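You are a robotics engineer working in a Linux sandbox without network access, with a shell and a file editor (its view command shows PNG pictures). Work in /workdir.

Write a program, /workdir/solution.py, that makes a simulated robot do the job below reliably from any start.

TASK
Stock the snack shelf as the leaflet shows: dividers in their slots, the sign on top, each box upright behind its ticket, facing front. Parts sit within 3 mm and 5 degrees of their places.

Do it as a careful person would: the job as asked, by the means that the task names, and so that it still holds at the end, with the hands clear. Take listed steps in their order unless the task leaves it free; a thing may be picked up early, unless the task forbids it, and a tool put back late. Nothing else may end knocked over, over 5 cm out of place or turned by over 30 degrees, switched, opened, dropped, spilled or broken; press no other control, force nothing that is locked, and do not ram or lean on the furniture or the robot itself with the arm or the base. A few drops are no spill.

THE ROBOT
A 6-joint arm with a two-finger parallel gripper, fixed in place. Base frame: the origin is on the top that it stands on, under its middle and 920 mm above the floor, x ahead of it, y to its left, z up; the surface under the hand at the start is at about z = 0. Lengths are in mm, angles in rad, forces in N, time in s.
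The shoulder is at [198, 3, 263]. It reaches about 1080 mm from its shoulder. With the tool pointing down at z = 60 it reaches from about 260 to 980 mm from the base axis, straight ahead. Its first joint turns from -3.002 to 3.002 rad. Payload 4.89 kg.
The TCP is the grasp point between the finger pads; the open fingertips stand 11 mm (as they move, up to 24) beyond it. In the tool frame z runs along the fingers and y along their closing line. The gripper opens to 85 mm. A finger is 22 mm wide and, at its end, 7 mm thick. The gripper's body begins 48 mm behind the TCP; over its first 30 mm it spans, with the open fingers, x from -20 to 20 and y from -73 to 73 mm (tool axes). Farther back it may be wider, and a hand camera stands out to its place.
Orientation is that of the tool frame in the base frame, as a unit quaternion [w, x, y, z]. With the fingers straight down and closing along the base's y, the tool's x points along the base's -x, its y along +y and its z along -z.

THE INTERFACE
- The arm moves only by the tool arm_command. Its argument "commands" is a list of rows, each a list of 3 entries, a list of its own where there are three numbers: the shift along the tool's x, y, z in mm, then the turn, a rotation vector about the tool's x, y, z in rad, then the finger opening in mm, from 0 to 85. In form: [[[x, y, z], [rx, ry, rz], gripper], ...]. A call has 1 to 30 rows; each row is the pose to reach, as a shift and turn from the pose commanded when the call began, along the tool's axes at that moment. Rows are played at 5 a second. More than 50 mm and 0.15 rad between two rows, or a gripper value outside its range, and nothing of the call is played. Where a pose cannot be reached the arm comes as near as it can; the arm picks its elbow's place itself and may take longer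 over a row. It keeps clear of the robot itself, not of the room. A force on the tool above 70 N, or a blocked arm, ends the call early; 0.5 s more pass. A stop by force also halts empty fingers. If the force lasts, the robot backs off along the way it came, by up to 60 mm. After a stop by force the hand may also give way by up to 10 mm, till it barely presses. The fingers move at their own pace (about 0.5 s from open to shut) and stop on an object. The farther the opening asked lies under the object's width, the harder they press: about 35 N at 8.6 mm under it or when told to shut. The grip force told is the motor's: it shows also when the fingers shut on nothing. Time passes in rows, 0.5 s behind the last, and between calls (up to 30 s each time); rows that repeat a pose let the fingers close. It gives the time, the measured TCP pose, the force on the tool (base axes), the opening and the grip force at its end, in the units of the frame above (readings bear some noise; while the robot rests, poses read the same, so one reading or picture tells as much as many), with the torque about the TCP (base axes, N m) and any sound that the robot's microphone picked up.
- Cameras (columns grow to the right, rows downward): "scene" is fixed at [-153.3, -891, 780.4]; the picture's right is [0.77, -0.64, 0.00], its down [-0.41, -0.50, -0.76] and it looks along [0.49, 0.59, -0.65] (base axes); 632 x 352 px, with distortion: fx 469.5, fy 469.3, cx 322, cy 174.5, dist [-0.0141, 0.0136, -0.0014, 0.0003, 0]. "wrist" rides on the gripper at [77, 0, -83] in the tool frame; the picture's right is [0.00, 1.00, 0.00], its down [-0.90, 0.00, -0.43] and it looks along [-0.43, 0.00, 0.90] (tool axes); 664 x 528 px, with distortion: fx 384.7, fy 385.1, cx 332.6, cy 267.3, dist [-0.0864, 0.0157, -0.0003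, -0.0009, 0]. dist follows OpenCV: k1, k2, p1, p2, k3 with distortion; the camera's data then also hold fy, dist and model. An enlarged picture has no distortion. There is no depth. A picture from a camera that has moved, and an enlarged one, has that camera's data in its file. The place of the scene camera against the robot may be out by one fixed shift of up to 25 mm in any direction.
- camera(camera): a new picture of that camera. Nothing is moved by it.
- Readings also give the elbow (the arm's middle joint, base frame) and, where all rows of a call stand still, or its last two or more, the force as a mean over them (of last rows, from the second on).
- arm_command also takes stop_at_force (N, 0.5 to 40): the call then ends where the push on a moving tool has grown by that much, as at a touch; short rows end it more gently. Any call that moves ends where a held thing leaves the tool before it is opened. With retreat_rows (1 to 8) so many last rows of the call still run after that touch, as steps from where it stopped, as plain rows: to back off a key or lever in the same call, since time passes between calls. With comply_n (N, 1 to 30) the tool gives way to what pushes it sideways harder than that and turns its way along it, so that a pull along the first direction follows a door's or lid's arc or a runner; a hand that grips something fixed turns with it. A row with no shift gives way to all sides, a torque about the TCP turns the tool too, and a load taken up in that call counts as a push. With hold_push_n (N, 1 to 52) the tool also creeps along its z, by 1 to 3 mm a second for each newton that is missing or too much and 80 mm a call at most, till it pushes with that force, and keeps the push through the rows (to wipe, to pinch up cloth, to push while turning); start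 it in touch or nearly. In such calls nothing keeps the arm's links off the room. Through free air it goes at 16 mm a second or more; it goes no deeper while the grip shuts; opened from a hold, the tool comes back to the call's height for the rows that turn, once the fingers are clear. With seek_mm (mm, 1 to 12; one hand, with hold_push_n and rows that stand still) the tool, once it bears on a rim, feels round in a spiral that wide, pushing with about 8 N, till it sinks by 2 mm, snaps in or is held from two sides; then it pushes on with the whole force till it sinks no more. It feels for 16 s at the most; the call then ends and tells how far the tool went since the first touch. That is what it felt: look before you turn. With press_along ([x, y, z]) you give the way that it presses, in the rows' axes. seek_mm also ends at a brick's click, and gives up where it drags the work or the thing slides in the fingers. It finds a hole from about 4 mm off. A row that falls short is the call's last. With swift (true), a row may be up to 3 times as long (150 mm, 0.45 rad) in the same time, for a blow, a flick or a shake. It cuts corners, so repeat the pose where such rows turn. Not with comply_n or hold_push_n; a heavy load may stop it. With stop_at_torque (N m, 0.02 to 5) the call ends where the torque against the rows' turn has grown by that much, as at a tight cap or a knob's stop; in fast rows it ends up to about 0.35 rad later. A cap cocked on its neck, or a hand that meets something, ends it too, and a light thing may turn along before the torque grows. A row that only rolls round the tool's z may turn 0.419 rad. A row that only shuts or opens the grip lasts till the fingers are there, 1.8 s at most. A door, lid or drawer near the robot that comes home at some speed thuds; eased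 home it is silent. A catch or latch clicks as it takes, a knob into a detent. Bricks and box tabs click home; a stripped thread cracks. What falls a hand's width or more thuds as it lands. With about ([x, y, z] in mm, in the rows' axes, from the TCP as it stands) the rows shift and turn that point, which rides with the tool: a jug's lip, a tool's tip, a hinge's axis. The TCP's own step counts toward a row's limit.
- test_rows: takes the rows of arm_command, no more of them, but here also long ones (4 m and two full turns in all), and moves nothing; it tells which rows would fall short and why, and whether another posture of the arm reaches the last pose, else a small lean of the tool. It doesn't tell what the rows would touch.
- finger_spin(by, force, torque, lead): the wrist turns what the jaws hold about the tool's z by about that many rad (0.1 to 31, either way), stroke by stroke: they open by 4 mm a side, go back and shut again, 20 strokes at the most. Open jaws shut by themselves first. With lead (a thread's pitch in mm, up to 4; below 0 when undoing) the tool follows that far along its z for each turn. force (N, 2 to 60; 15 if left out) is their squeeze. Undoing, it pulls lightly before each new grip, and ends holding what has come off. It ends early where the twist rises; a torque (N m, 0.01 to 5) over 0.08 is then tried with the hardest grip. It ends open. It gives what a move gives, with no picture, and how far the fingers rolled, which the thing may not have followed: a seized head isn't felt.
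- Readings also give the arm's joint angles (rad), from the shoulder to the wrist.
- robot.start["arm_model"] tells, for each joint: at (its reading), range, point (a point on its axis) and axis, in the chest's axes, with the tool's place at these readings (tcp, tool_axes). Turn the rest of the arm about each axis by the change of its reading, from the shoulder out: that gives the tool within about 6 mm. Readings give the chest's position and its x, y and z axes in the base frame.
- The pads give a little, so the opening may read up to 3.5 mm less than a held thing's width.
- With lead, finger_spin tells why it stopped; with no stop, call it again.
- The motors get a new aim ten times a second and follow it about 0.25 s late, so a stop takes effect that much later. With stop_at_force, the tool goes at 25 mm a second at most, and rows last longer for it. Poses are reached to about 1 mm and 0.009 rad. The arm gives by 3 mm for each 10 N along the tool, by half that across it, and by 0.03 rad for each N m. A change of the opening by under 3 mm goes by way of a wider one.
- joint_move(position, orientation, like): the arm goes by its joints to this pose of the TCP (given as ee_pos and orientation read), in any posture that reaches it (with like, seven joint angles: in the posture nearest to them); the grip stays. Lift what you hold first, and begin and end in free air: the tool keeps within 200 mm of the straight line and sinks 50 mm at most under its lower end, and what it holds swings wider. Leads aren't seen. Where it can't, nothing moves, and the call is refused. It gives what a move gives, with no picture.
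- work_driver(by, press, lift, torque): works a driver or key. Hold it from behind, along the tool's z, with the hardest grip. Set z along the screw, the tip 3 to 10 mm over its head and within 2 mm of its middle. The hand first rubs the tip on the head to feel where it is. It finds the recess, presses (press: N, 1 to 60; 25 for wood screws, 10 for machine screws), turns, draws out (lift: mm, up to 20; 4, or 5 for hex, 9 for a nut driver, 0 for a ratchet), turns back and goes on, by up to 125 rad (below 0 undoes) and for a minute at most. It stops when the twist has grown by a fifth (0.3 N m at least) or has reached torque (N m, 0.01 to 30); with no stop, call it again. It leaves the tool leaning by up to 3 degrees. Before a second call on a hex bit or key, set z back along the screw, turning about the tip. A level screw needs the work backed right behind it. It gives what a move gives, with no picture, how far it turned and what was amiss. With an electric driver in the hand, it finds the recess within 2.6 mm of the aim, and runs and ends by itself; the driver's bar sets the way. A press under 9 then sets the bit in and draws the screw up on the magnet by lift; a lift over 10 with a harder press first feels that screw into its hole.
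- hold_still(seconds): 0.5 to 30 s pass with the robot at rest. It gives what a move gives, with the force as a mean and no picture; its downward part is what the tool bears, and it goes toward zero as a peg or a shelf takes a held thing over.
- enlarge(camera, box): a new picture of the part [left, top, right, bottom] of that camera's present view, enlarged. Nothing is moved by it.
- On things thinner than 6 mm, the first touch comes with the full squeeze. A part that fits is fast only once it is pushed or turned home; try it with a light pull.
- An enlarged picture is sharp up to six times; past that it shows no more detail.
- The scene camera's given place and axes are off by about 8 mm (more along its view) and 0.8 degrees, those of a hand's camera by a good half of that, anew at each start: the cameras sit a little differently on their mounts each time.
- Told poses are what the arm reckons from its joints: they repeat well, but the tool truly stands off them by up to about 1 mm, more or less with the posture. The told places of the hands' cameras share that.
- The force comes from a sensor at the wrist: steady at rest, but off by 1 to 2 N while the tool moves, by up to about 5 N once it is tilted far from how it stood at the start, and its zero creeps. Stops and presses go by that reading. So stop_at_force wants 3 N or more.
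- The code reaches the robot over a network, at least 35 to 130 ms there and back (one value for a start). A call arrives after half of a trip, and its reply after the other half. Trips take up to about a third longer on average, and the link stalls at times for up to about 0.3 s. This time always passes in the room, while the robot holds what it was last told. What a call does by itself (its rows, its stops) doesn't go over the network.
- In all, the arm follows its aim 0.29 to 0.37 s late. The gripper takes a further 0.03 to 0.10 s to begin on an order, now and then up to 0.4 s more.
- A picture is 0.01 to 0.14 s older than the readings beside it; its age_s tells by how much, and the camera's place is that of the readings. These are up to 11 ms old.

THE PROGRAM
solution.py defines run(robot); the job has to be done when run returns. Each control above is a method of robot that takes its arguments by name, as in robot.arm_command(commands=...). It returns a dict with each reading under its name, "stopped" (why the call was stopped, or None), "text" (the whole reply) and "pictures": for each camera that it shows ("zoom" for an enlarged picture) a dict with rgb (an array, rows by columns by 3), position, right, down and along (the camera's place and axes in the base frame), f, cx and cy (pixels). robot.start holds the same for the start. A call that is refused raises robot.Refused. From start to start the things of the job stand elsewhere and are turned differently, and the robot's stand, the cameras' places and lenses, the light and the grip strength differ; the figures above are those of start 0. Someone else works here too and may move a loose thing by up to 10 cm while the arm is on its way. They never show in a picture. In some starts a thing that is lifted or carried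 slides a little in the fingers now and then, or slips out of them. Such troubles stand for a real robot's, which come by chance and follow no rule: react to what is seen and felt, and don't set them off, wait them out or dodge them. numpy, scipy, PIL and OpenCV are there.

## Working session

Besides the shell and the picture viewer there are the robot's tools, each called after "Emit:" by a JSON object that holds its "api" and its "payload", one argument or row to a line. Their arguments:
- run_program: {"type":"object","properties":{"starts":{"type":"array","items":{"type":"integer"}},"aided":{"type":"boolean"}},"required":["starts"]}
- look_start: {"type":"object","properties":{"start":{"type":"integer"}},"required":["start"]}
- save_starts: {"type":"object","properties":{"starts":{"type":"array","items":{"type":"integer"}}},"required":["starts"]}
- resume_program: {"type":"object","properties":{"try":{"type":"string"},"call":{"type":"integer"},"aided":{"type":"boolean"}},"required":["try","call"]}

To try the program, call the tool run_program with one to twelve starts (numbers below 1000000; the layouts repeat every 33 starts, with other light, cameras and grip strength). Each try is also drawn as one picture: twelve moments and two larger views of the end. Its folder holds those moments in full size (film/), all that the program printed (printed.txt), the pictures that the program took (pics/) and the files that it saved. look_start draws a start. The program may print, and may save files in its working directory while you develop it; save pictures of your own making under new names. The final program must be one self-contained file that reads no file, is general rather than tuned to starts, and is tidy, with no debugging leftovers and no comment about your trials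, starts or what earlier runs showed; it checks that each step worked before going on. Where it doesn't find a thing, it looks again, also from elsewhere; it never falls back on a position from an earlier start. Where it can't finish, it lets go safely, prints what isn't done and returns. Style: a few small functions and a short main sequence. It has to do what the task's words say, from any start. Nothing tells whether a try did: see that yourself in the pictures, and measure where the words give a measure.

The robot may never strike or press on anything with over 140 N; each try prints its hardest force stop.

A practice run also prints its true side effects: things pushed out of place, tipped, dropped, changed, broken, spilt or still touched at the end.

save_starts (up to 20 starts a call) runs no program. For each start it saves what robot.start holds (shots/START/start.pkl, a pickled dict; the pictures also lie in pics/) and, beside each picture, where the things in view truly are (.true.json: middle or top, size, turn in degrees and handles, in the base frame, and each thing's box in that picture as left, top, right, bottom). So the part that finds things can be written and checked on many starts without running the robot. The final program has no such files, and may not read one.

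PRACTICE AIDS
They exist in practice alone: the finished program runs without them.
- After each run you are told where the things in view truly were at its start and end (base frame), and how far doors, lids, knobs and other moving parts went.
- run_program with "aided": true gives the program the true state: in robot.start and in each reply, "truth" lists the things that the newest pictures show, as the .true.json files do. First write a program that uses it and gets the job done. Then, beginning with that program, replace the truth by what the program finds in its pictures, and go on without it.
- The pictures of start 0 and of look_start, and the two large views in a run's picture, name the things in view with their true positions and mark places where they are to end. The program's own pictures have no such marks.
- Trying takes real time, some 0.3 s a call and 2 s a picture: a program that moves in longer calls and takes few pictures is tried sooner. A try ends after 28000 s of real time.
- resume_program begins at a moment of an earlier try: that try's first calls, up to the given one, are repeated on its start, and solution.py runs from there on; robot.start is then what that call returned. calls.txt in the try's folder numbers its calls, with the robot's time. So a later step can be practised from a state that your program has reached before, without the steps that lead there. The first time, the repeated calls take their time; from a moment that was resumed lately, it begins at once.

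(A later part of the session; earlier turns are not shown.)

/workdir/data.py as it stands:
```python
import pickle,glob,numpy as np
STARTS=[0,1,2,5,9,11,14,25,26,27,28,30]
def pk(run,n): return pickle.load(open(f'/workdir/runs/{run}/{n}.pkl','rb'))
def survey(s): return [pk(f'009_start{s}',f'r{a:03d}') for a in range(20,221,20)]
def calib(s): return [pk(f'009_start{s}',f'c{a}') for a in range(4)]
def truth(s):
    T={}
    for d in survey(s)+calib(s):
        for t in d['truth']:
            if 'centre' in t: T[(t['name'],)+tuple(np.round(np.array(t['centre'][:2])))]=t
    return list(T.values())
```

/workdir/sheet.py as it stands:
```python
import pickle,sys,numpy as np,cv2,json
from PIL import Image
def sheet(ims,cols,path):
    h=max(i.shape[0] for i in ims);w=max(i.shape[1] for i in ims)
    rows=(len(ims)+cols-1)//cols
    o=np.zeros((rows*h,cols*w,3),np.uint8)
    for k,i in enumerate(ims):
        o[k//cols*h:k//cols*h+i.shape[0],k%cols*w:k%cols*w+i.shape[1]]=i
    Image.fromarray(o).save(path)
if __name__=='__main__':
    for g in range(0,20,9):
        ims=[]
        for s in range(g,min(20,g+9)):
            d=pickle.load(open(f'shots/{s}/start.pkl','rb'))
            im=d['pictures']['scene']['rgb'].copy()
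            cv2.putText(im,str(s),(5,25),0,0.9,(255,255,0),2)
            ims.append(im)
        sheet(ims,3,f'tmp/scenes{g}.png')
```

```bash
cd /workdir && cat src/c_arm.py src/z_debug.py
```

```text
# ---------------------------------------------------------------- the arm

DOWN = pose(pitch=180)      # fingers straight down, the camera toward -x
CRUISE = 118                # whatever crosses the table stays above this height
SAG = 22                    # room for a load to slide down in the fingers
CEILING = 372               # the TCP stays below this one


class Trouble(Exception):
    """A step did not work."""


def joints(tool, flipped):
    """The six joint angles (rad) for a tool pose, elbow up, with the wrist flipped or not."""
    wrist = tool[:3, 3] - 242.1 * tool[:3, 2] - (60, 0, 263)
    pan = np.arctan2(wrist[1], wrist[0]) - np.arcsin(134 / max(norm(wrist[:2]), 134))
    ahead, side = np.array([[np.cos(pan), np.sin(pan), 0], [-np.sin(pan), np.cos(pan), 0]])
    sign = -1 if flipped else 1
    link = sign * np.cross(tool[:3, 2], side)
    link /= norm(link)
    out, up = (wrist - 100 * link) @ ahead, wrist[2] - 100 * link[2]
    elbow = np.arccos(np.clip((out ** 2 + up ** 2 - 425 ** 2 - 392 ** 2) / (2 * 425 * 392), -1, 1))
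    lift = np.arctan2(out, up) - np.arctan2(392 * np.sin(elbow), 425 + 392 * np.cos(elbow))
    bend = lift + elbow + np.arctan2(sign * link[2], sign * link @ ahead) - np.pi * flipped
    return np.array([pan, lift, elbow, bend, sign * np.arccos(tool[:3, 2] @ side),
                     np.arctan2(link @ tool[:3, 1], -link @ tool[:3, 0])])


def reachable(tool, flipped, spare=0.0):
    """Whether the joints allow a pose, with so many rad to spare."""
    _, _, elbow, bend, _, roll = joints(tool, flipped)
    off_axis = norm(tool[:2, 3] - 242.1 * tool[:2, 2] - (60, 0))
    return (0.2 < elbow < 2.79 - spare and bend > spare - 1.14 and abs(roll) < 3.03 - 3 * spare
            and off_axis > 145)


def arm_room(tool, flipped):
    """How far the hand keeps from the middle of the upper arm."""
    pan, lift = np.degrees(joints(tool, flipped)[:2])
    upper_arm = pose(60, 0, 263, yaw=pan, pitch=lift) @ pose(y=137)
    points = apply(inv(upper_arm) @ tool, hand_shape(85).points)
    return norm(np.minimum(points, (np.inf, np.inf, 0)), axis=1).min()


def raised(tool, by=0, to=-np.inf):
    return pose(z=max(by, to - tool[2, 3])) @ tool


def highest(tool, z, flipped):
    """The tool raised as near to the height z as the joints allow."""
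    lifted = (raised(tool, to=height) for height in np.arange(z, tool[2, 3], -10))
    return next((up for up in lifted if reachable(up, flipped, 0.01)), tool)


def line(a, b, flipped, step=42):
    """Poses from a to b, on an arc round the base, turning the way that the wrist allows."""
    change = np.degrees(joints(b, flipped) - joints(a, flipped))
    swing, turn = bearing(b) - bearing(a), heading(b) - heading(a)
    turn += 360 * round((change[0] - change[5] - turn) / 360)
    tilt = offset(a, pose(yaw=-turn) @ b)[3:]
    shift = (pose(yaw=-swing) @ b - a)[:3, 3]
    length = np.hypot(norm(shift), np.radians(swing) * max(norm(a[:2, 3]), norm(b[:2, 3])))
    count = 1 + int(max(length, 6 * (abs(turn) + norm(tilt))) / step)
    path = []
    for t in np.arange(1, count + 1) / count:
        path.append(pose(yaw=t * turn) @ a @ twist([0, 0, 0, *t * tilt]))
        path[-1][:3, 3] = apply(pose(yaw=t * swing), a[:3, 3] + t * shift)
    return path


def through(stations, flipped, step=42):
    return [tool for a, b in zip(stations, stations[1:]) if not np.allclose(a, b)
            for tool in line(a, b, flipped, step)]


def gap(shape, where, things):
    """How near a shape at that pose comes to the things."""
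    points, faces, least = apply(where, shape.points), shape.faces(where), 99
    for thing in things:
        if norm(thing.at[:2, 3] - where[:2, 3]) < thing.size[0] / 2 + 150:
            least = min(least, distance(points, thing.shape.faces(thing.at)).min(),
                        distance(apply(thing.at, thing.shape.points), faces).min())
    return least


class Arm:
    def __init__(self, robot):
        self.robot, self.mount, self.opening = robot, np.eye(4), 85
        self.read(robot.start)

    def call(self, control, **arguments):
        try:
            return getattr(self.robot, control)(**arguments)
        except self.robot.Refused as refusal:
            raise Trouble(f"{control} was refused: {refusal}") from refusal

    def read(self, reply):
        self.tool = frame(Rotation.from_quat(np.roll(reply["orientation"], -1)), reply["ee_pos"])
        self.width, self.flipped = reply["width"], reply["joint angles"][5] < 0
        self.force = reply["grasp_force"]
        self.holding = self.width > 1 and self.force > 1.2
        return reply.get("stopped")

    def rows(self, path):
        rows, turn = [], np.zeros(3)
        for step in (offset(self.tool, tool) for tool in path):
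            long_way = step[3:] * (1 - 360 / (norm(step[3:]) + 1e-9))
            turn = min(step[3:], long_way, key=lambda one: norm(one - turn))
            rows.append([step[:3].tolist(), np.radians(turn).tolist(), float(self.opening)])
        return rows

    def allows(self, *paths):
        """Ask the robot whether it can follow paths, one after the other, without meeting itself."""
        sparse = [tool for path in paths
                  for tool in path[::-1][::1 + len(path) // (30 // len(paths))][::-1]]
        return "every row" in self.call("test_rows", commands=self.rows(sparse))["text"]

    def follow(self, path, **stops):
        """Play a path; gives the reason if it was stopped."""
        for first in range(0, len(path), 24):
            piece = path[first:first + 24]
            rows = self.rows(piece + piece[-1:])
            stopped = self.read(self.call("arm_command", commands=rows, **stops))
            if stopped or norm(offset(piece[-1], self.tool)) > 6:
                return stopped or "the arm fell short"
        return None

    def play(self, path, **stops):
        stopped = self.follow(path, **stops)
        if stopped:
            raise Trouble(stopped)

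    def move(self, goal, step=42, **stops):
        self.play(line(self.tool, goal, self.flipped, step), **stops)

    def descend(self, goal, above, step, force):
        """Go over a goal, then down to so far above it; tells whether a touch came first."""
        stations = [self.tool, raised(goal, to=self.tool[2, 3]), raised(goal, above)]
        return bool(self.follow(through(stations, self.flipped, step), stop_at_force=force))

    def grip(self, opening):
        self.opening = min(opening, 85)
        self.follow([self.tool] * 2)

    def squeeze(self, span, force):
        """Close in on a part, farther each time, until the pads press it with about that force."""
        pinch = force / 5
        while True:
            self.grip(max(span - pinch, 0))
            if self.force > 0.8 * force or pinch >= 9:
                return
            pinch = min(pinch * force / max(self.force, force / 2), 9)

    def held_fast(self, way):
        """Whether the load resists a small move sideways, as it does in a socket."""
        start = raised(self.tool, 1.5)
        self.move(start)
        stopped = self.follow(line(start, pose(*5 * way) @ start, self.flipped, 0.7), stop_at_force=4)
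        self.move(start)
        return bool(stopped) and self.holding

    def feel_in(self):
        """Press down and feel round for the opening that the held part has missed."""
        self.read(self.call("arm_command", commands=self.rows([self.tool] * 10), hold_push_n=8,
                            seek_mm=4, press_along=(-self.tool[2, :3]).tolist()))

    def flip_wrist(self):
        angles = np.insert(joints(self.tool, not self.flipped), 2, 0)
        quaternion = np.roll(Rotation.from_matrix(self.tool[:3, :3]).as_quat(), 1)
        self.read(self.call("joint_move", position=self.tool[:3, 3].tolist(),
                            orientation=quaternion.tolist(), like=angles.tolist()))

    def look(self):
        picture = self.call("camera", camera="wrist")["pictures"]["wrist"]
        return View(picture, self.tool, self.width, self.mount)


# ---- practice-only logging
import pickle as _pk, time as _time, traceback as _tb
np.set_printoptions(precision=1, suppress=True, linewidth=200)
_S = dict(n=0, job=None, truth=[], t0=_time.time())
_log = open("log.txt", "w")
def _say(*a):
    print(*a, file=_log, flush=True)
def _p(T):
    return "None" if T is None else "(%.1f %.1f %.1f | %.1f)" % (*T[:3, 3], heading(T))
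class _Robot:
    def __init__(s, r):
        s.r, s.start, s.calls, s.last = r, r.start, 0, r.start
        s.Refused = r.Refused
    def __getattr__(s, name):
        def call(**kw):
            o = getattr(s.r, name)(**kw); s.calls += 1
            job = _S["job"]
            if name == "camera" or name == "enlarge":
                _S["n"] += 1
                pic = list(o["pictures"].values())[0]
                st = dict(shelf=job.shelf.at, parts=[p.at for p in job.parts], mount=job.arm.mount.copy(), held=job.held, load=job.load and job.load.name, done=[p.done for p in job.parts])
                q = {k: v for k, v in pic.items() if k != "rgb"}
                q["png"] = cv2.imencode(".png", pic["rgb"])[1]
                _pk.dump(dict(pic=q, state={k: v for k, v in s.last.items() if k not in ("pictures", "truth")}, truth=o.get("truth"), job=st), open("v%03d.pkl" % _S["n"], "wb"))
                _say("   #%d view %d" % (s.calls, _S["n"]))
                _S["truth"] = o.get("truth") or []
                if job.load:
                    c = apply(job.arm.tool @ job.held, np.array([0, 0, -job.load.size[2] / 2]))
                    ts = [t for t in _S["truth"] if "centre" in t and norm(t["centre"] - c) < 35 and "stepped" not in t["name"]]
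                    if ts:
                        t = min(ts, key=lambda t: norm(t["centre"] - c)); _say("      held truth - belief", t["centre"] - c, t.get("yaw"), t.get("tilt"))
                for t in _S["truth"]:
                    if "yaw" in t and "divider" not in t["name"]:
                        old = _S.get(t["name"]); _S[t["name"]] = t
                        if old and norm(np.subtract(old["centre"], t["centre"])) > 2.5:
                            _say("      TRUTH", t["name"], old["centre"], old["yaw"], "->", t["centre"], t["yaw"], t.get("tilt"))
            elif name == "test_rows":
                if "every row" not in o["text"]: _say("   #%d test:" % s.calls, o["text"][:100])
            else:
                s.last = o
                if "seek_mm" in kw: _say("   SEEK", *[l for l in o["text"].split("\n") if "first touch" in l or "felt" in l])
                _say("   #%d %s n=%d t=%.0f" % (s.calls, name[:5], len(kw.get("commands", [])), o["clock"]), o["ee_pos"], "F", o["contact_force"], "w", o["width"], o["grasp_force"], o["stopped"] or "", o.get("sound") or "", *[l for l in o["text"].split("\n") if "sound" in l or "heard" in l])
            return o
        return call
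def _wrap(cls, name, show):
    f = getattr(cls, name)
    def g(self, *a, **k):
        r = f(self, *a, **k)
        try: show(self, r, *a)
        except Exception as e: _say("logfail", name, e)
        return r
    setattr(cls, name, g)
_init = Job.__init__
def _i(self, robot):
    _init(self, robot); _S["job"] = self
ONLY = []
Job.__init__ = _i
_stock = Job.stock
def _st(self, part):
    if ONLY and not any(k in part.name for k in ONLY): return
    _say("==", part.name, _p(part.at), "real %.0f cpu %.0f" % (_time.time() - _S["t0"], _time.process_time()))
    try: _stock(self, part)
    except Trouble as e:
        _say("!! TROUBLE", part.name, e); raise
Job.stock = _st
_wrap(Job, "choose", lambda s, r, p, *a: _say("  plan flip", r.flipped, "cost %.1f" % r.cost, "span", r.span, "lean %.0f" % np.degrees(np.arccos(min(1, r.seat[2, 2]))), "tilt %.0f" % np.degrees(np.arccos(-r.grasp[2, 2])), "tip", apply(r.grasp, np.array([0, 0, fingertip(r.span)])), "final", r.final, "at", _p(p.at)))
_wrap(Job, "survey", lambda s, r: _say("  survey", *[p.name + _p(p.at) for p in s.parts], "spots", *s.spots))
_wrap(Job, "find_shelf", lambda s, r, *a: _say("  shelf", r, _p(s.shelf.at), "mount", offset(np.eye(4), s.arm.mount)))
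_wrap(Job, "candidates", lambda s, r, p, v, c, rad: _say("  cands r", rad, *["%.2f %s %s t%.0f;" % (q, f.size, _p(w), np.degrees(np.arccos(min(1, w[2, 2])))) for q, f, w in r[:4]]))
_wrap(Job, "seek", lambda s, r, p: _say("  seek found", r.size, _p(r.at)))
_wrap(Job, "in_place", lambda s, r, p, v: _say("  in_place", r))
def _fol(s, r, path):
    if not r: _say("        err", s.tool[:3, 3] - path[-1][:3, 3], np.round(offset(path[-1], s.tool)[3:] * 10), "dz")
_wrap(Arm, "follow", _fol)
_wrap(Job, "set_down", lambda s, r, seat: _say("   lower miss", offset(seat, s.arm.tool @ s.held), r))
_wrap(Job, "plug_in", lambda s, r, seat: _say("   lower miss", offset(seat, s.arm.tool @ s.held), r))
_wrap(Arm, "held_fast", lambda s, r, way: _say("   TUG", r))
_wrap(Arm, "squeeze", lambda s, r, span, force: _say("   SQUEEZE", span - s.opening, s.width, s.force))
_fh = fit_hold
def fit_hold(part, held, first, view):
    r = _fh(part, held, first, view)
    _say("     fit check_hold", offset(held, r[0])[[0, 2, 4]], "marks %d" % r[1])
    return r
_ft = fit_top
def fit_top(part, guess, view, others):
    import sys
    r = _ft(part, guess, view, others)
    _say("     fit", "verify" if sys._getframe(1).f_code.co_name == "in_place" else "top", offset(guess, r[0])[[0, 1, 5]], "support %.2f" % r[1])
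    return r
_sg = sightings
def sightings(part, views, guess, radius, others, keep=4, slack=(0.3, 0, 0)):
    r = _sg(part, views, guess, radius, others, keep, slack)
    if radius in (4, 12):
        _say("     fit", "verify" if radius < 5 else "sightings", *["%s %.2f" % (offset(guess, w)[[0, 1, 5]], q) for q, w in r[:2]])
    return r
DROP = {}
_play = Arm.play
def _pl(self, path, **k):
    job = _S["job"]
    import sys
    if job.load and job.load.name in DROP and sys._getframe(1).f_code.co_name == "travel":
        _play(self, path[:max(1, int(DROP.pop(job.load.name) * len(path)))])
        was = self.opening
        _say("   DROPPING at", _p(self.tool @ job.held))
        self.grip(job.span + 5); self.grip(was)
        raise Trouble("dropped on purpose")
    _play(self, path, **k)
Arm.play = _pl
_fit = fit
def fit(shape, start, views, slack, reaches=(5, 2.5, 1.5), others=()):
    r = _fit(shape, start, views, slack, reaches, others)
    import sys
    who = sys._getframe(1).f_code.co_name
    if who not in ("calibrate", "sightings", "<genexpr>"):
        _say("     fit", who, offset(start, r[0]), "support %.2f" % r[1], _p(r[0]))
    return r
_run = run
def run(robot):
    try: _run(_Robot(robot))
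    except Exception:
        _say(_tb.format_exc()); print(_tb.format_exc()[-700:])
    _say("END real %.0f cpu %.0f" % (_time.time() - _S["t0"], _time.process_time()))
```

```bash
cd /workdir && cat src/d_job.py
```

```text
# ---------------------------------------------------------------- planning

@dataclass
class Plan:
    """How a part is taken and where it is set down."""
    cost: float
    flipped: bool
    span: int               # the part's size between the pads
    grasp: np.ndarray       # the tool's pose in the part's frame
    twin: np.ndarray        # the half turn, if any, by which the part is taken the other way round
    seat: np.ndarray        # the part's pose as it is set down
    final: bool = True      # whether that is its place on the shelf

    def pick(self, part):
        return part.at @ self.twin @ self.grasp


def overhead(x, y, z=340):
    """The tool pose with the camera looking straight down, the fingers leading to the left."""
    return pose(x, y, z, yaw=np.degrees(np.arctan2(y, x)) + 90, pitch=25) @ DOWN


@lru_cache
def grasps(part):
    """Ways to hold a part from above, as (cost, span, tool pose in the part's frame)."""
    width, thickness, _ = part.size
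    grips = [(0, thickness, yaw) for yaw in (0, 180) if thickness < 80]
    grips += [(4, width, yaw) for yaw in (90, 270) if width < (80 if part.fallen else 40)]
    tilts = range(-60, 61, 10) if part.fallen else range(-40, 41, 10)
    shifts, found = (0,) if part.socket and not part.fallen else (0, -12, 12), []
    for (cost, span, yaw), tilt, shift, less in product(grips, tilts, shifts, range(0, 25, 4)):
        sin, cos = np.sin(np.radians(abs(tilt))), np.cos(np.radians(tilt))
        depth = part.depth - less - 11 * sin
        touch = min(38, depth / cos) / 2        # from the fingertips to the middle of the contact
        tool = (pose(yaw=yaw) @ pose(shift, 0, touch * cos - depth, pitch=tilt) @ DOWN
                @ pose(z=touch - fingertip(span)))
        if (depth > 11 or not less) and distance(part.shape.points, hand_shape(span + 16).faces(tool)).min() > 6:
            shallow = less / 3 + max(0, 28 - depth) ** 2 / 14
            found.append((cost + abs(tilt / 10) ** 1.5 + abs(shift) / 4 + shallow, span, tool))
    return found


def leaning(part, lean):
    """A part tipped to its front about its foot."""
    height = part.size[2]
    rise = part.size[1] / 2 * np.sin(np.radians(abs(lean)))
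    return pose(z=rise - height, roll=lean) @ pose(z=height)


def plans(part, seats, things):
    """Ways to bring a part to one of the (cost, seat) pairs that the joints and the things
    around allow, roughly the best first."""
    room = lru_cache(None)(lambda span, tool: gap(hand_shape(span), np.frombuffer(tool).reshape(4, 4), things))
    twins, waiting = [np.eye(4)] + [HALF_TURN] * part.reversible, []
    options = [Plan(cost + extra + 2 * flipped, flipped, span, grasp, twin, seat)
               for (cost, span, grasp), (extra, seat), twin, flipped
               in product(grasps(part), seats, twins, (False, True)) if seat[2] @ grasp[:, 2] < -0.6]
    for number, plan in enumerate(sorted(options, key=lambda one: one.cost)):
        while waiting and waiting[0][0] <= plan.cost:
            yield heappop(waiting)[2]
        ends = plan.pick(part), plan.seat @ plan.grasp
        if all(reachable(tool, plan.flipped, 0.03) for tool in (*ends, raised(ends[0], 60))):
            to_arm = min(arm_room(tool, plan.flipped) for tool in ends)
            to_things = np.array([room(plan.span, tool.tobytes()) for tool in ends])
            lowest = min(apply(tool, np.vstack(hand_shape(plan.span).corners[6:]))[:, 2].min() for tool in ends)
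            if to_arm > 55 and to_things.min() > 4 and lowest > 16:
                plan.cost += max(0, 85 - to_arm) / 6 + (np.maximum(12 - to_things, 0) ** 2).sum() / 9
                heappush(waiting, (plan.cost, number, plan))
    yield from (plan for _, _, plan in sorted(waiting))


def hover(part, seat, held, flipped, things):
    """The tool pose above a seat that keeps the part clear of all, even if it has slid down."""
    lift = next(lift for lift in range(10, 400, 5) if gap(part.shape, raised(seat, lift), things) > 10)
    tool = seat @ inv(held)
    return highest(tool, tool[2, 3] + lift + SAG, flipped)


def routes(start, goal, flipped, moving, things):
    """Clear ways from start to goal, the lowest first: up, across and down. `moving` holds the
    hand and its load as (shape, pose in the tool frame)."""
    hang = max(tool[2, 3] - apply(tool @ on, shape.points)[:, 2].min()
               for tool in (start, goal) for shape, on in moving)
    detours = [None, (pose(yaw=(bearing(start) + bearing(goal)) / 2) @ pose(480))[:2, 3]]
    detours += [thing.at[:2, 3] + facing(thing.at)[:2, :2] @ (-65, side)
                for thing in things if thing.name == "shelf" for side in (-270, 270)]
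    for sag in (SAG, 0)[len(moving) == 1:]:
        for z, detour in product(np.arange(CRUISE + hang + sag, CEILING, 20), detours):
            across = [start, goal]
            if detour is not None:
                across.insert(1, pose(*detour - goal[:2, 3]) @ goal)
            across = [highest(tool, z, flipped) for tool in across]
            path = through([start, *across, goal], flipped) or [goal]
            if (min(tool[2, 3] for tool in across) > CRUISE + hang - 15
                    and all(reachable(tool, flipped) for tool in path)
                    and all(gap(shape, raised(tool @ on, -drop), things) > 9
                            for tool in through(across, flipped, 15)
                            for (shape, on), drop in zip(moving, (0, sag)))):
                yield path


# ---------------------------------------------------------------- the job

class Job:
    def __init__(self, robot):
        self.arm, self.shelf, self.steps = Arm(robot), make_shelf(), make_steps()
        self.parts = sum(self.steps, [])
        self.spots = []                     # bare places on the table
        self.near = None                    # where a part was last lost from sight
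        self.load, self.held = None, None   # the part in the fingers and its pose in the tool frame
        self.taken = None                   # that pose, and a view, from when a box was taken
        self.span = 0                       # the load's size between the pads

    def things(self, *without):
        """What is known to stand on the table."""
        return [thing for thing in [self.shelf] + self.parts
                if thing.at is not None and thing is not self.load and thing not in without]

    def screens(self, *without):
        """The solids that may hide something from the camera."""
        faces = [thing.shape.faces(thing.at) for thing in self.things(*without)]
        if self.load and self.load not in without:
            faces.append(self.load.shape.faces(self.arm.tool @ self.held))
        return faces

    def lose(self, part, near):
        part.at, part.done, self.near = None, False, near[:2, 3]

    # ------------------------------------------------------------ getting about

    def travel(self, *goals):
        """Go to the first of the goals that can be reached."""
        arm = self.arm
        moving = [(hand_shape(round(max(arm.width, arm.opening))), np.eye(4))]
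        if self.load:
            moving.append((self.load.shape, self.held))
        for goal in goals:
            while gap(moving[0][0], goal, self.things()) < 10:
                goal = raised(goal, 10)
            ways = routes(arm.tool, goal, arm.flipped, moving, self.things())
            for path in filter(arm.allows, islice(ways, 8)):
                return arm.play(path)
        raise Trouble("there is no way there")

    def set_wrist(self, flipped):
        """Flip the wrist high above the table, where both postures reach."""
        if flipped != self.arm.flipped:
            self.travel(*(pose(yaw=around) @ pose(450, 0, 340, pitch=-20) @ pose(yaw=yaw) @ DOWN
                          for around in (35, 0, 60) for yaw in (-90, 90)))
            self.arm.flip_wrist()

    # ------------------------------------------------------------ finding things

    def look_from(self, tools):
        """Views from those of the tool poses that can be reached."""
        self.set_wrist(False)
        self.arm.opening, views = 85, []
        for tool in tools:
            with suppress(Trouble):
                self.travel(tool)
                views.append(self.arm.look())
        if not views:
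            raise Trouble("there is no way to look at it")
        return views

    def look_round(self, radius):
        bearings = np.radians(np.linspace(-70, 90, 9))
        return self.look_from([overhead(radius * np.cos(b), radius * np.sin(b)) for b in bearings])

    def look_about(self, centre, z):
        """Look down on a place from four sides."""
        middle = pose(yaw=bearing(pose(*centre))) @ pose(max(norm(centre), 420))
        return self.look_from([overhead(*(middle @ pose(x, y + 35))[:2, 3], z)
                               for x, y in ((-80, -80), (80, -80), (80, 80), (-80, 80))])

    def look_at(self, part, grasp, aside=False):
        """Look at a part from above a grasp, or from a little to the side of that."""
        z = max(grasp[2, 3] + max(75, 0.6 * part.size[0]), CRUISE + 28)
        shift = aside * (part.size[2] + 90) / 3
        edge_on = [grasp]
        if abs(grasp[:3, 1] @ part.at[:3, 1]) < 0.7 and not part.fallen:
            edge_on = [pose(*grasp[:3, 3], heading(grasp) + turn) @ DOWN for turn in (90, -90)]
        tools = [highest(tool @ pose(y=y), z, self.arm.flipped) for tool in edge_on for y in {shift, -shift}]
        self.arm.opening = 85 if part.fallen else 60
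        self.travel(*sorted(tools, key=lambda tool: abs(norm(tool[:2, 3]) - 420)))
        return self.arm.look()

    def find_shelf(self, views):
        """Find the shelf, then settle its pose and the camera's from four closer views."""
        shelf = self.shelf
        for guess in search(shelf, views, pose(350), 500, 5, keep=2):
            shelf.at = guess
            close = self.look_from([facing(shelf.at) @ pose(*stand) @ DOWN for stand in
                                    [(30, -40, 250, 90, 0), (70, -100, 250, 0, 20),
                                     (70, 100, 250, 0, 20), (30, 40, 250, -90, 0)]])
            calibrate(shelf, close)
            if fit(shelf.shape, shelf.at, close, np.zeros(6), [1.5])[1] > 0.5:
                return True
            self.arm.mount[:] = np.eye(4)
        shelf.at = None
        return False

    def survey(self):
        """Find the shelf and the parts. The small ones, which hide least, come last."""
        views = next((views for views in map(self.look_round, (470, 540)) if self.find_shelf(views)), None)
        if not views:
            raise Trouble("the shelf was not found")
        self.spots = bare_spots(self.shelf, views)[:4]
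        for size, alike in groupby(sorted(self.parts, key=lambda p: p.size[::-1], reverse=True),
                                   key=lambda p: p.size):
            alike = list(alike)
            guess = pose(300, 0, TRAY_FLOOR + size[2], yaw=-90)
            for _, where in sightings(alike[0], views, guess, 750, self.screens(), 4 * len(alike)):
                if alike and gap(alike[0].shape, where, self.things()) > -1:
                    alike.pop(0).at = where

    def candidates(self, part, views, centre, radius):
        """Where a part may be, standing or fallen, as (rating, form, pose), the best first."""
        guesses = [(part, self.shelf.at @ part.place, 10)]
        for form in [part] + fallen_forms(part):
            floors = [2] + [tier[1] for tier in TIERS] * (form.size[2] < 10)
            guesses += [(form, pose(*centre, floor + form.size[2]), radius) for floor in floors]
        found = [(rating, form, where) for form, guess, reach in guesses for rating, where
                 in sightings(form, views, guess, reach, self.screens(), 3, (3, 4, 4))
                 if gap(form.shape, where, self.things()) > -3 - part.socket / 2]
        return sorted(found, key=lambda one: -one[0])

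    def seek(self, part):
        """Find a part again: round where it was, then on the whole table. Gives the part if it
        stands, else a stand-in for it."""
        places = [(self.near, 0)] * (self.near is not None) + [((300, 0), 470), ((300, 0), 560)]
        for centre, ring in places:
            views = self.look_round(ring) if ring else self.look_about(centre, 340)
            for _, _, rough in self.candidates(part, views, centre, 750 if ring else 190)[:2]:
                close = self.look_about(rough[:2, 3], 230)
                for rating, form, where in self.candidates(part, close, rough[:2, 3], 40)[:1]:
                    if rating > 0.5:
                        form.at = where
                        return form
        raise Trouble("it was not found")

    def track_shelf(self, view):
        """Bring the poses of the shelf and of what it bears up to date; gives how they moved."""
        shelf, others = self.shelf, self.screens(self.shelf)
        where, support = fit(shelf.shape, shelf.at, [view], (2, 2, 0.3, 0, 0, 0.2), (3, 1.5), others)
        if support < 0.5:
            where, support = max((fit(shelf.shape, start, [view], (3, 3, 0.3, 0, 0, 1), others=others)
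                                  for start in search(shelf, [view], shelf.at, 120, 2, turn=30)),
                                 key=lambda one: one[1])
        if support < 0.45:
            raise Trouble("the shelf is not where it was")
        moved = pose(*where[:3, 3], heading(where)) @ inv(shelf.at)
        for thing in [shelf] + [part for part in self.parts if part.done]:
            thing.at = moved @ thing.at
        return moved

    def in_place(self, part, views):
        """Whether views from above show a part in its place. White boxes show fewer edges."""
        place, others = self.shelf.at @ part.place, self.screens(part)
        if part.socket:
            return any(norm(offset(place, where)) < 7
                       for _, where in sightings(part, views, place, 4, others, 1, (0.3, 2, 0)))
        where, support = fit_top(part, place, views[-1], others)
        miss = offset(place, where)
        return support > (0.6 if part.paint[0][0] else 0.4) and norm(miss[:2]) < 3.2 and abs(miss[5]) < 5

    # ------------------------------------------------------------ choosing a plan

    def shelf_seats(self, part):
        """The part's place; a box may go in leaning a little, to keep the hand clear."""
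        if part.place is None:
            return []
        return [(lean ** 2 / 16, self.shelf.at @ part.place @ leaning(part, lean))
                for lean in ((0,) if part.socket else (0, 3, 5, 7, 9))]

    def table_seats(self, part):
        """Bare places on the table, for a part as it rests, and for a fallen box turned up."""
        rests = [(16, pose(z=part.size[2]))] * (part.fallen or not part.socket)
        rests += [(0, pose(z=part.size[0] / 2, pitch=-90) @ pose(z=part.size[2] / 2))] * (part.place is None)
        return [(cost + rank, pose(*spot, yaw=yaw) @ rest) for rank, spot in enumerate(self.spots)
                for yaw in range(0, 360, 45) for cost, rest in rests]

    def workable(self, part, plan):
        """Whether the arm can carry out a plan, with a little to spare toward its base."""
        arm, things, held = self.arm, self.things(part), inv(plan.grasp)
        pick, put = plan.pick(part), plan.seat @ plan.grasp
        over = hover(part, plan.seat, held, plan.flipped, things)
        moving = [(hand_shape(plan.span), np.eye(4)), (part.shape, held)]
        carry = next(routes(pick, over, plan.flipped, moving, things), None)
        if not carry:
            return False
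        self.set_wrist(plan.flipped)
        fetch = next(routes(arm.tool, pick, arm.flipped, [(hand_shape(60), np.eye(4))], things), None)
        inward = pose(*-6 * put[:2, 3] / norm(put[:2, 3]))
        return fetch and arm.allows(fetch, carry, [inward @ over], [inward @ put])

    def choose(self, part):
        """The best workable plan, to the shelf or else to the table. Among like ones, those that
        need no flip of the wrist go first."""
        for final, seats in ((True, self.shelf_seats(part)), (False, self.table_seats(part))):
            tried = {False: [], True: []}
            for _, band in groupby(plans(part, seats, self.things(part)), lambda one: one.cost // 4):
                for plan in sorted(band, key=lambda one: one.flipped != self.arm.flipped):
                    wrists = np.array([(tool @ pose(60, 0, -160))[:3, 3]
                                       for tool in (plan.pick(part), plan.seat @ plan.grasp)])
                    if all(norm(wrists - others, axis=1).max() > 9 for others in tried[plan.flipped]):
                        if self.workable(part, plan):
                            return replace(plan, final=final)
                        tried[plan.flipped].append(wrists)
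        raise Trouble("there is no way to take it")

    # ------------------------------------------------------------ handling

    def approach(self, part):
        """Go above the part, and look until it is where the plan has it."""
        for _ in range(3):
            plan, expected = self.choose(part), part.at
            views = [self.look_at(part, plan.pick(part), aside)
                     for aside in ((True, False) if part.socket else (False,))]
            seen = sightings(part, views, expected, 12, self.screens(part), 2)
            if part.fallen:
                seen = [one for one in seen if norm(offset(expected, one[1])) < 20]
            if not seen:
                break
            part.at = fit_top(part, seen[0][1], views[-1], self.screens(part))[0]
            if norm(offset(expected, part.at)) < 6:
                return plan
        self.lose(part, expected)
        raise Trouble("it is not where it was seen")

    def opening(self, part, span, tool, most):
        """How wide the fingers may open round a part without touching its neighbours."""
        return min(span + np.clip(gap(hand_shape(span), tool, self.things(part)), 5, most), 85)

    def pick(self, part, plan):
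        arm, grasp = self.arm, plan.pick(part)
        arm.opening = wide = self.opening(part, plan.span, grasp, 14)
        arm.move(raised(grasp, to=arm.tool[2, 3]), 15)
        if part.size[2] < 10:       # too thin to judge its height by sight: feel for the table
            arm.follow(line(arm.tool, raised(grasp, -6), arm.flipped, 3), stop_at_force=4)
            arm.move(raised(arm.tool, 1.5))
        else:
            arm.move(grasp, 5, stop_at_force=6)
        arm.squeeze(plan.span, part.force)
        if not arm.holding or abs(arm.width - plan.span + 2) > 6:
            arm.grip(max(wide, arm.width + 4))
            self.lose(part, grasp)
            raise Trouble("the grasp missed")
        x, _, z = offset(grasp, arm.tool)[:3]
        self.load, self.held, self.span = part, pose(-x, 0, -z) @ inv(plan.grasp), plan.span
        self.taken = None if part.skin is None else (self.held, arm.look())
        arm.move(raised(arm.tool, 25), 8)

    def check_hold(self, view):
        """Measure how the load sits in the fingers: it may have slid, or turned at a bump."""
        if not self.arm.holding:
            raise Trouble("it left the fingers")
        if self.taken:
            held, marks = fit_hold(self.load, *self.taken, view)
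            if marks > 12:
                self.held = held

    def plug_in(self, seat):
        """Lower the load into a socket, feeling for it if need be; tells whether it is home."""
        arm, part, goal = self.arm, self.load, seat @ inv(self.held)
        above = lambda: arm.tool[2, 3] - goal[2, 3]
        if not arm.descend(goal, part.socket + 20, 5, 6):
            arm.descend(goal, -13, 2.5, 6)
        for _ in range(3):
            if arm.holding and above() > 4:
                arm.feel_in()
            if not arm.holding or above() < -12:
                return False
            if above() < 4 or arm.held_fast(seat[:3, np.argmin(part.size)]):
                return True
        return False

    def set_down(self, seat):
        """Lower the load until it bears; tells whether it then rests squarely on the seat."""
        arm, goal = self.arm, seat @ inv(self.held)
        if not arm.descend(goal, 50, 5, 4):
            arm.descend(goal, 0 if self.taken else -8, 4, 4)
        self.check_hold(arm.look())
        miss = offset(seat, arm.tool @ self.held)
        return not self.taken or (miss[2] < 5 and abs(miss[4]) < 4)

    def put(self, seat, final):
        """Bring the load over a seat and lower it in. A bump tips it; then try a little aside."""
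        arm, part, aside = self.arm, self.load, 0
        lower = self.plug_in if part.socket and (final or not part.fallen) else self.set_down
        for _ in range(4):
            self.travel(hover(part, seat, self.held, arm.flipped, self.things()))
            view = arm.look()
            self.check_hold(view)
            if final:
                seat = self.track_shelf(view) @ seat
            if lower(seat @ pose(aside)):
                return self.release(self.shelf.at @ part.place if final else seat)
            if self.taken:
                aside += 1.3 * np.sign(offset(seat, arm.tool @ self.held)[4])
        raise Trouble("it does not go in")

    def release(self, rest):
        arm, part = self.arm, self.load
        part.at, self.near, self.load = rest, rest[:2, 3], None
        arm.grip(self.opening(part, self.span, arm.tool, 10))
        arm.move(raised(arm.tool, 55), 12)

    def verify(self, part, grasp):
        """Look whether the part stands in its place, from a second side if in doubt."""
        part.at, views = self.shelf.at @ part.place, []
        for aside in (False, True):
            views.append(self.look_at(part, grasp, aside))
            if self.in_place(part, views):
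                part.done = True
                return
        self.lose(part, part.at)
        raise Trouble("it is not in its place")

    def stock(self, part):
        """Bring a part to its place, by way of the bare table if it cannot go there as it lies."""
        for _ in range(4):
            form = self.seek(part) if part.at is None else part
            if form is part and norm(offset(self.shelf.at @ part.place, part.at)) < 3.2:
                part.done = True
                return
            plan = self.approach(form)
            self.pick(form, plan)
            self.put(plan.seat, plan.final)
            if plan.final:
                return self.verify(part, form.at @ plan.grasp)
        raise Trouble("it does not stand up")

    def recover(self):
        """Set down what is still held, and get the hand clear."""
        arm, part = self.arm, self.load
        if part:
            turn = heading(arm.tool @ self.held)
            seats = [pose(*spot, part.size[2], turn) for spot in self.spots]
            for seat in [part.at] * 2 if part.socket and not part.fallen else seats:
                if self.load and arm.holding:
                    with suppress(Trouble):
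                        self.put(seat, final=False)
        if self.load:
            self.lose(part, arm.tool)
            self.load = None
            arm.grip(self.span + 10)
        arm.follow(line(arm.tool, highest(arm.tool, arm.tool[2, 3] + 60, arm.flipped), arm.flipped, 12))

    def attempt(self, name, action, *arguments):
        """Do something, and recover if it does not work."""
        try:
            action(*arguments)
        except Trouble as trouble:
            print(f"{name}: {trouble}")
            with suppress(Trouble):
                self.recover()


def run(robot):
    job = Job(robot)
    job.attempt("survey", job.survey)
    for step in job.steps if job.spots else []:
        for part in 2 * [part for part in step for _ in range(2)]:
            if not part.done:
                job.attempt(part.name, job.stock, part)
    print("Not done:", [part.name for part in job.parts if not part.done])
```

```bash
cd /workdir && cat lg.sh && ls runs | tail -20 && python3 rep.py 023 | cut -c1-900; cat lib.py | head -80
```

```text
#!/bin/sh
# lg.sh RUN FROM TO : a compact piece of a log
sed -n "/^== $2/,/^== $3/p" runs/$1/log.txt | grep -v "^        err" | sed -e 's/stopped in row \([0-9]*\): the force on the tool changed.*/TOUCH \1/' -e 's/arm_c //' -e 's/  */ /g' | cut -c1-${4:-170}
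020_start0
020_start1
020_start12
020_start25
022_start1
022_start15
022_start16
022_start17
022_start18
022_start19
022_start20
022_start21
023_start1
023_start15
023_start16
023_start18
023_start19
023_start20
023_start22
023_start23
023_start1 | bd4 v26 SEEK[-0.6, 1.1, -14.0] | fd4 v42 SEEK[-1.3, 1.6, -13.9] miss(1,2,-1 p0) | sign flip ver[ 0.5 -2.6  0. ] | wafers T5 flip | gummie flip LEFT | ['END real 1449 cpu 84'] 
   unseen ['back divider 3', 'sign', 'oats', 'cheese bites'] off: [('cocoa', [0.7, 2.6, 0.0], 0, 0)]
   boxes mean [-0.2   1.14  0.  ] sd [0.85 0.88 0.  ]
023_start15 | bd1 v14 ver[ 1.3 -2.1 -0.5] | bd3 v22 T8 !!there is no way there SEEK[-5.4, -0.8, -12.1] miss(5,1,-0 p-0) | bd3 v25 SEEK[1.4, 0.5, -0.2] miss(1,0,4 p0) | bd4 v29 SEEK[0.0, 3.2, 0.7] miss(0,3,51 p-0) LEFT !!stopped in row 3: the held thing left the tool; th | bd4 v32 T8 found(52,34,4)(296.5-730.629.6|-90.2) LEFT !!stopped in row 4: the held thing left the tool; th | bd4 v79 found(52,34,4)(296.5-730.529.7|-90.3) LEFT !!stopped in row 4: the held thing left the tool; th | bd4 v89 found(52,34,4)(296.4-730.529.6|-90.2) LEFT !!stopped in row 4: the held thing left the tool; th | fd1 flip sight[ 5. -0. -0.] SEEK[4.1, 1.2, -11.9] tugF SEEK[0.2, -2.3, -13.9] miss(6,-0,-0 p0) | fd3 v107 SEEK[-1.9, -1.7, -0.7] tugT miss(-2,-3,8 p-0) | sign flip ver[ 0.8 -3.3  0.1] | wafers v124 LEFT | cheese v139 miss(0,-0,16 p0) miss(0,0,16 p1) hold(-1,1,-2 m165) miss(-2,-0,34 p-3) miss(0,-0,16 p1) !
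   unseen ['front divider 1', 'sign', 'oats', 'cheese bites'] off: [('fig rolls', [-0.5, 2.6, 0.0], 0, 0), ('back divider 4', [14.7, -8.2, -1.0], -90, 70)]
   boxes mean [0.07 1.23 0.  ] sd [0.57 0.73 0.  ]
023_start16 | bd2 v18 SEEK[0.7, 1.5, 0.0] miss(1,2,-1 p-0) | bd3 v22 SEEK[-2.0, 0.3, -25.9] tugT miss(-2,0,5 p-0) | fd1 flip shelf[-1.6  0.1]0.83 | sign flip sight[12. -1.  0.] ver[3.6 2.6 0.1] | cocoa v62 hold(-0,-4,-0 m40) hold(-0,-4,-0 m14) | gummie flip LEFT | toffee v87 hold(-0,-4,-0 m165) hold(-0,-4,-0 m97) | fig ro v92 LEFT | ['END real 1478 cpu 84'] 
   unseen ['back divider 2', 'sign', 'oats', 'cheese bites'] off: []
   boxes mean [0.17 0.77 0.  ] sd [0.55 0.6  0.  ]
023_start18 | bd1 v14 SEEK[0.6, 1.1, 0.0] miss(2,1,-1 p0) | fd1 flip SEEK[2.8, 0.0, -25.8] miss(3,-0,-1 p-0) | fd4 flip T9 !!there is no way there SEEK[0.6, -1.3, 0.0] tugF SEEK[0.5, -0.3, -0.7] tugF SEEK[-0.4, 0.9, 0.1] tugF miss(-1,1,13 p-1) SEEK[-1.2, 0.6, -0.2] tugF SEEK[0.0, -0.9, 0.0] tugF SEEK[2.0, -3.7, -12.0] miss(-1,4,-1 p0) | fd4 T1 flip sight[3. 5. 1.] | sign v52 sight[-7.  0.  1.] SEEK[2.6, 9.0, -7.2] tugT miss(-7,5,19 p0) ver[-2.1  3.6 -1. ] | pretze v58 sight[-7. -1.  3.] LEFT | wafers T4 sight[-6. -1.  3.] T4 LEFT hold(1,-20,2 m106) hold(1,-20,1 m68) | cocoa v70 hold(0,-6,0 m117) hold(0,-6,0 m109) | oats v75 LEFT | gummie flip sight[-5. -1.  1.] LEFT | mints v90 sight[-5.  0.  1.] LEFT | toffee v95 sight[-4. -3.  2.] hold(-0,-5,-0 m120) hold(-6,-4,4 m83) miss(-5,1,5 p4) hold(-0,-9,-0 m104) hold(-6,-3,4 m79) miss(-6,-0,6 p4) hold(-0,-9,-0 m103) hold(-1,-8,0 m70) ver[ 2.4 -
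   unseen ['back divider 3', 'sign', 'oats', 'cheese bites'] off: [('fig rolls', [-2.5, 0.5, 0.0], 0, 0)]
   boxes mean [-0.38 -0.04  0.  ] sd [1.24 0.61 0.  ]
023_start19 | fd2 v34 ver[-2.4 -0.7 -0.4] | pretze v50 sight[-1. -1.  4.] LEFT | oats v65 sight[-0. -1.  3.] | gummie v75 LEFT | mints v80 LEFT | toffee flip notin | fig ro v91 ver[-1.6  1.8  0.4] | almond v96 LEFT | ['END real 1388 cpu 84'] 
   unseen ['back divider 2', 'sign', 'oats', 'cheese bites'] off: [('cocoa', [-0.4, 2.4, 0.0], 1, 0)]
   boxes mean [-0.12  1.43  0.  ] sd [0.34 1.   0.  ]
023_start20 | bd2 v18 SEEK[0.3, -1.4, -13.9] | fd2 v34 SEEK[-2.3, -1.7, -11.9] tugF SEEK[0.3, 1.1, 0.0] | fd4 v42 SEEK[-1.1, 0.2, -25.8] | sign flip ver[0.3 3.4 0. ] | wafers v55 LEFT LEFT LEFT | gummie flip LEFT | fig ro v90 LEFT !!the grasp missed | fig ro flip found(88,30,74)(361.3-360.277.9|-94.7) | ['END real 1548 cpu 93'] 
   unseen ['back divider 4', 'sign', 'oats', 'cheese bites'] off: [('almonds', [-2.2, -1.5, 0.0], 1, 0)]
   boxes mean [-1.13 -0.21  0.  ] sd [0.56 0.88 0.  ]
023_start22 | bd3 T4 flip | sign flip SEEK[-1.2, -0.4, -25.9] ver[-0.1  2.6  0. ] | wafers T5 flip LEFT | cocoa flip LEFT | cheese v70 sight[ 1. -3. -2.] | gummie flip LEFT | mints v80 !!stopped in row 15: the force on the tool changed b | mints v81 !!stopped in row 15: the force on the tool changed b | fig ro v87 LEFT | almond v92 LEFT ver[ 3.5 -0.  -0.3] notin | ['END real 1451 cpu 89'] 
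   unseen ['back divider 4', 'sign', 'cheese bites'] off: [('cocoa', [-0.1, 2.9, 0.0], 0, 0), ('gummies', [1.5, 1.8, 0.0], 0, 0), ('toffee', [-0.8, 2.7, 0.0], 0, 0), ('fig rolls', [-0.1, 3.0, 0.0], 0, 0)]
   boxes mean [0.22 1.85 0.  ] sd [0.79 0.79 0.  ]
023_start23 | fd2 flip LEFT !!stopped in row 8: the held thing left the tool; th | fd2 flip !!there is no way to look at it | fd3 v66 SEEK[-1.1, 0.2, -26.2] | fd2 v74 T8 found(52,34,4)(-41.2-646.124.6|0.1) park T8 sight- !!it is not where it was seen | fd2 T10 !!it was not found | sign v160 SEEK[-2.0, 0.3, -26.0] ver[ 0.4 -3.5  0. ] | wafers v169 LEFT | cocoa v174 sight- !!it is not where it was seen | cocoa v175 !!it was not found | oats v221 sight[ -4. -13. -91.] sight- !!it is not where it was seen | oats v223 found(54,30,92)(139.0-450.296.6|-23.6) notin ver[-0.5  2.7 -0.2] | cheese v237 sight- !!it is not where it was seen | cheese v238 found(78,30,100)(301.9-342.6104.2|-103.6) | cocoa v251 found(72,30,104)(276.8-453.5108.0|-99.6) | gummie flip LEFT LEFT !!the grasp missed | gummie flip found(54,30,60)(287.3420.963.6|-93.2) flip | mints v287 notin ver[ 0.5  2.4 -0.1] | toffee v293 no
   unseen ['front divider 2', 'front divider 3', 'sign', 'oats', 'cheese bites'] off: [('wafers', [2.0, 2.0, 0.0], 0, 0), ('cocoa', [0.4, 2.5, 0.0], 0, 0), ('mints', [1.6, 2.6, 0.0], 1, 0), ('fig rolls', [1.4, 2.4, 0.0], 0, 0), ('almonds', [-0.0, 2.7, 0.0], 0, 0)]
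   boxes mean [0.72 1.99 0.  ] sd [0.92 0.68 0.  ]
import glob,time
exec(''.join(open(f).read() for f in sorted(glob.glob('/workdir/src/[a-d]_*.py'))))
from sheet import sheet
from data import *
def toolof(o): return frame(Rotation.from_quat(o['orientation'],scalar_first=True),o['ee_pos'])
def mkview(d,mount):
    o=d['state'];return View(list(d['pictures'].values())[0],toolof(o),o['width'],mount)
def draw(view,items,mask=True,sc=1):
    im=np.float32(view.rgb)
    if mask: im[view.free<.5]=im[view.free<.5]*0.6+(0,0,90)
    im=cv2.resize(im.clip(0,255).astype(np.uint8),None,fx=sc,fy=sc,interpolation=cv2.INTER_CUBIC)
    for sh,T in items:
        P=apply(T,sh.points);P=P[view.shows(P,sh.faces(T))]
        for u in (view.project(P)+.5)*sc-.5: cv2.circle(im,(int(u[0]*16),int(u[1]*16)),12,(255,0,255),-1,cv2.LINE_AA,4)
    return im[::-1,::-1].copy()
def tpose(t):
    c=t['centre']
    if 'stepped' in t['name']: return pose(c[0],c[1],0,t['yaw'])
    return pose(c[0],c[1],t['foot_top_z'][1],t['yaw']+(90 if 'divider' in t['name'] else 0))
np.set_printoptions(precision=2,suppress=True,linewidth=170)
import pickle as _pickle
def rv(run,n):
    """view n of a run -> (View, record)"""
    d=_pickle.load(open(sorted(glob.glob(f'/workdir/runs/{run}*'))[0]+'/v%03d.pkl'%n,'rb'))
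    p=dict(d['pic']);p['rgb']=cv2.imdecode(p['png'],1);d['tool']=toolof(d['state']);d['rgb']=p['rgb']
    return View(p,d['tool'],d['state']['width'],d['job']['mount']),d
def rjob(d):
    class R: pass
    r=R();r.start=d['state'];job=Job(r);s=d['job'];job.arm.mount[:]=s['mount'];job.shelf.at=s['shelf'];job.held=s['held']
    for p,a,dn in zip(job.parts,s['parts'],s['done']):
        p.at,p.done=a,dn
        if p.name==s['load']: job.load=p
    return job
def grid(ims,cols,out='/workdir/tmp/a.png',sc=1):
    ims=[cv2.resize(i,None,fx=sc,fy=sc,interpolation=cv2.INTER_AREA if sc<1 else cv2.INTER_CUBIC) for i in ims]
    ims+=[ims[0]*0]*(-len(ims)%cols)
    cv2.imwrite(out,np.vstack([np.hstack(ims[i:i+cols]) for i in range(0,len(ims),cols)])[...,::-1])
def show(run,ns,cols=3,sc=1,box=None):
    ims=[]
    for n in ns:
        im=rv(run,n)[1]['rgb'][::-1,::-1].copy()
        if box: im=im[box[1]:box[3],box[0]:box[2]].copy()
        cv2.putText(im,str(n),(4,18),0,.6,(255,255,0),2);ims.append(im)
    grid(ims,cols,sc=sc)
def crop(view,items,centre,half=60,sc=5,mask=False):
    im=draw(view,items,mask,sc)[::-1,::-1]
    u,v=(view.project(np.array([centre],float))[0]*sc).astype(int);h=half*sc
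    return cv2.copyMakeBorder(im,h,h,h,h,0)[v:v+2*h,u:u+2*h][::-1,::-1].copy()
```

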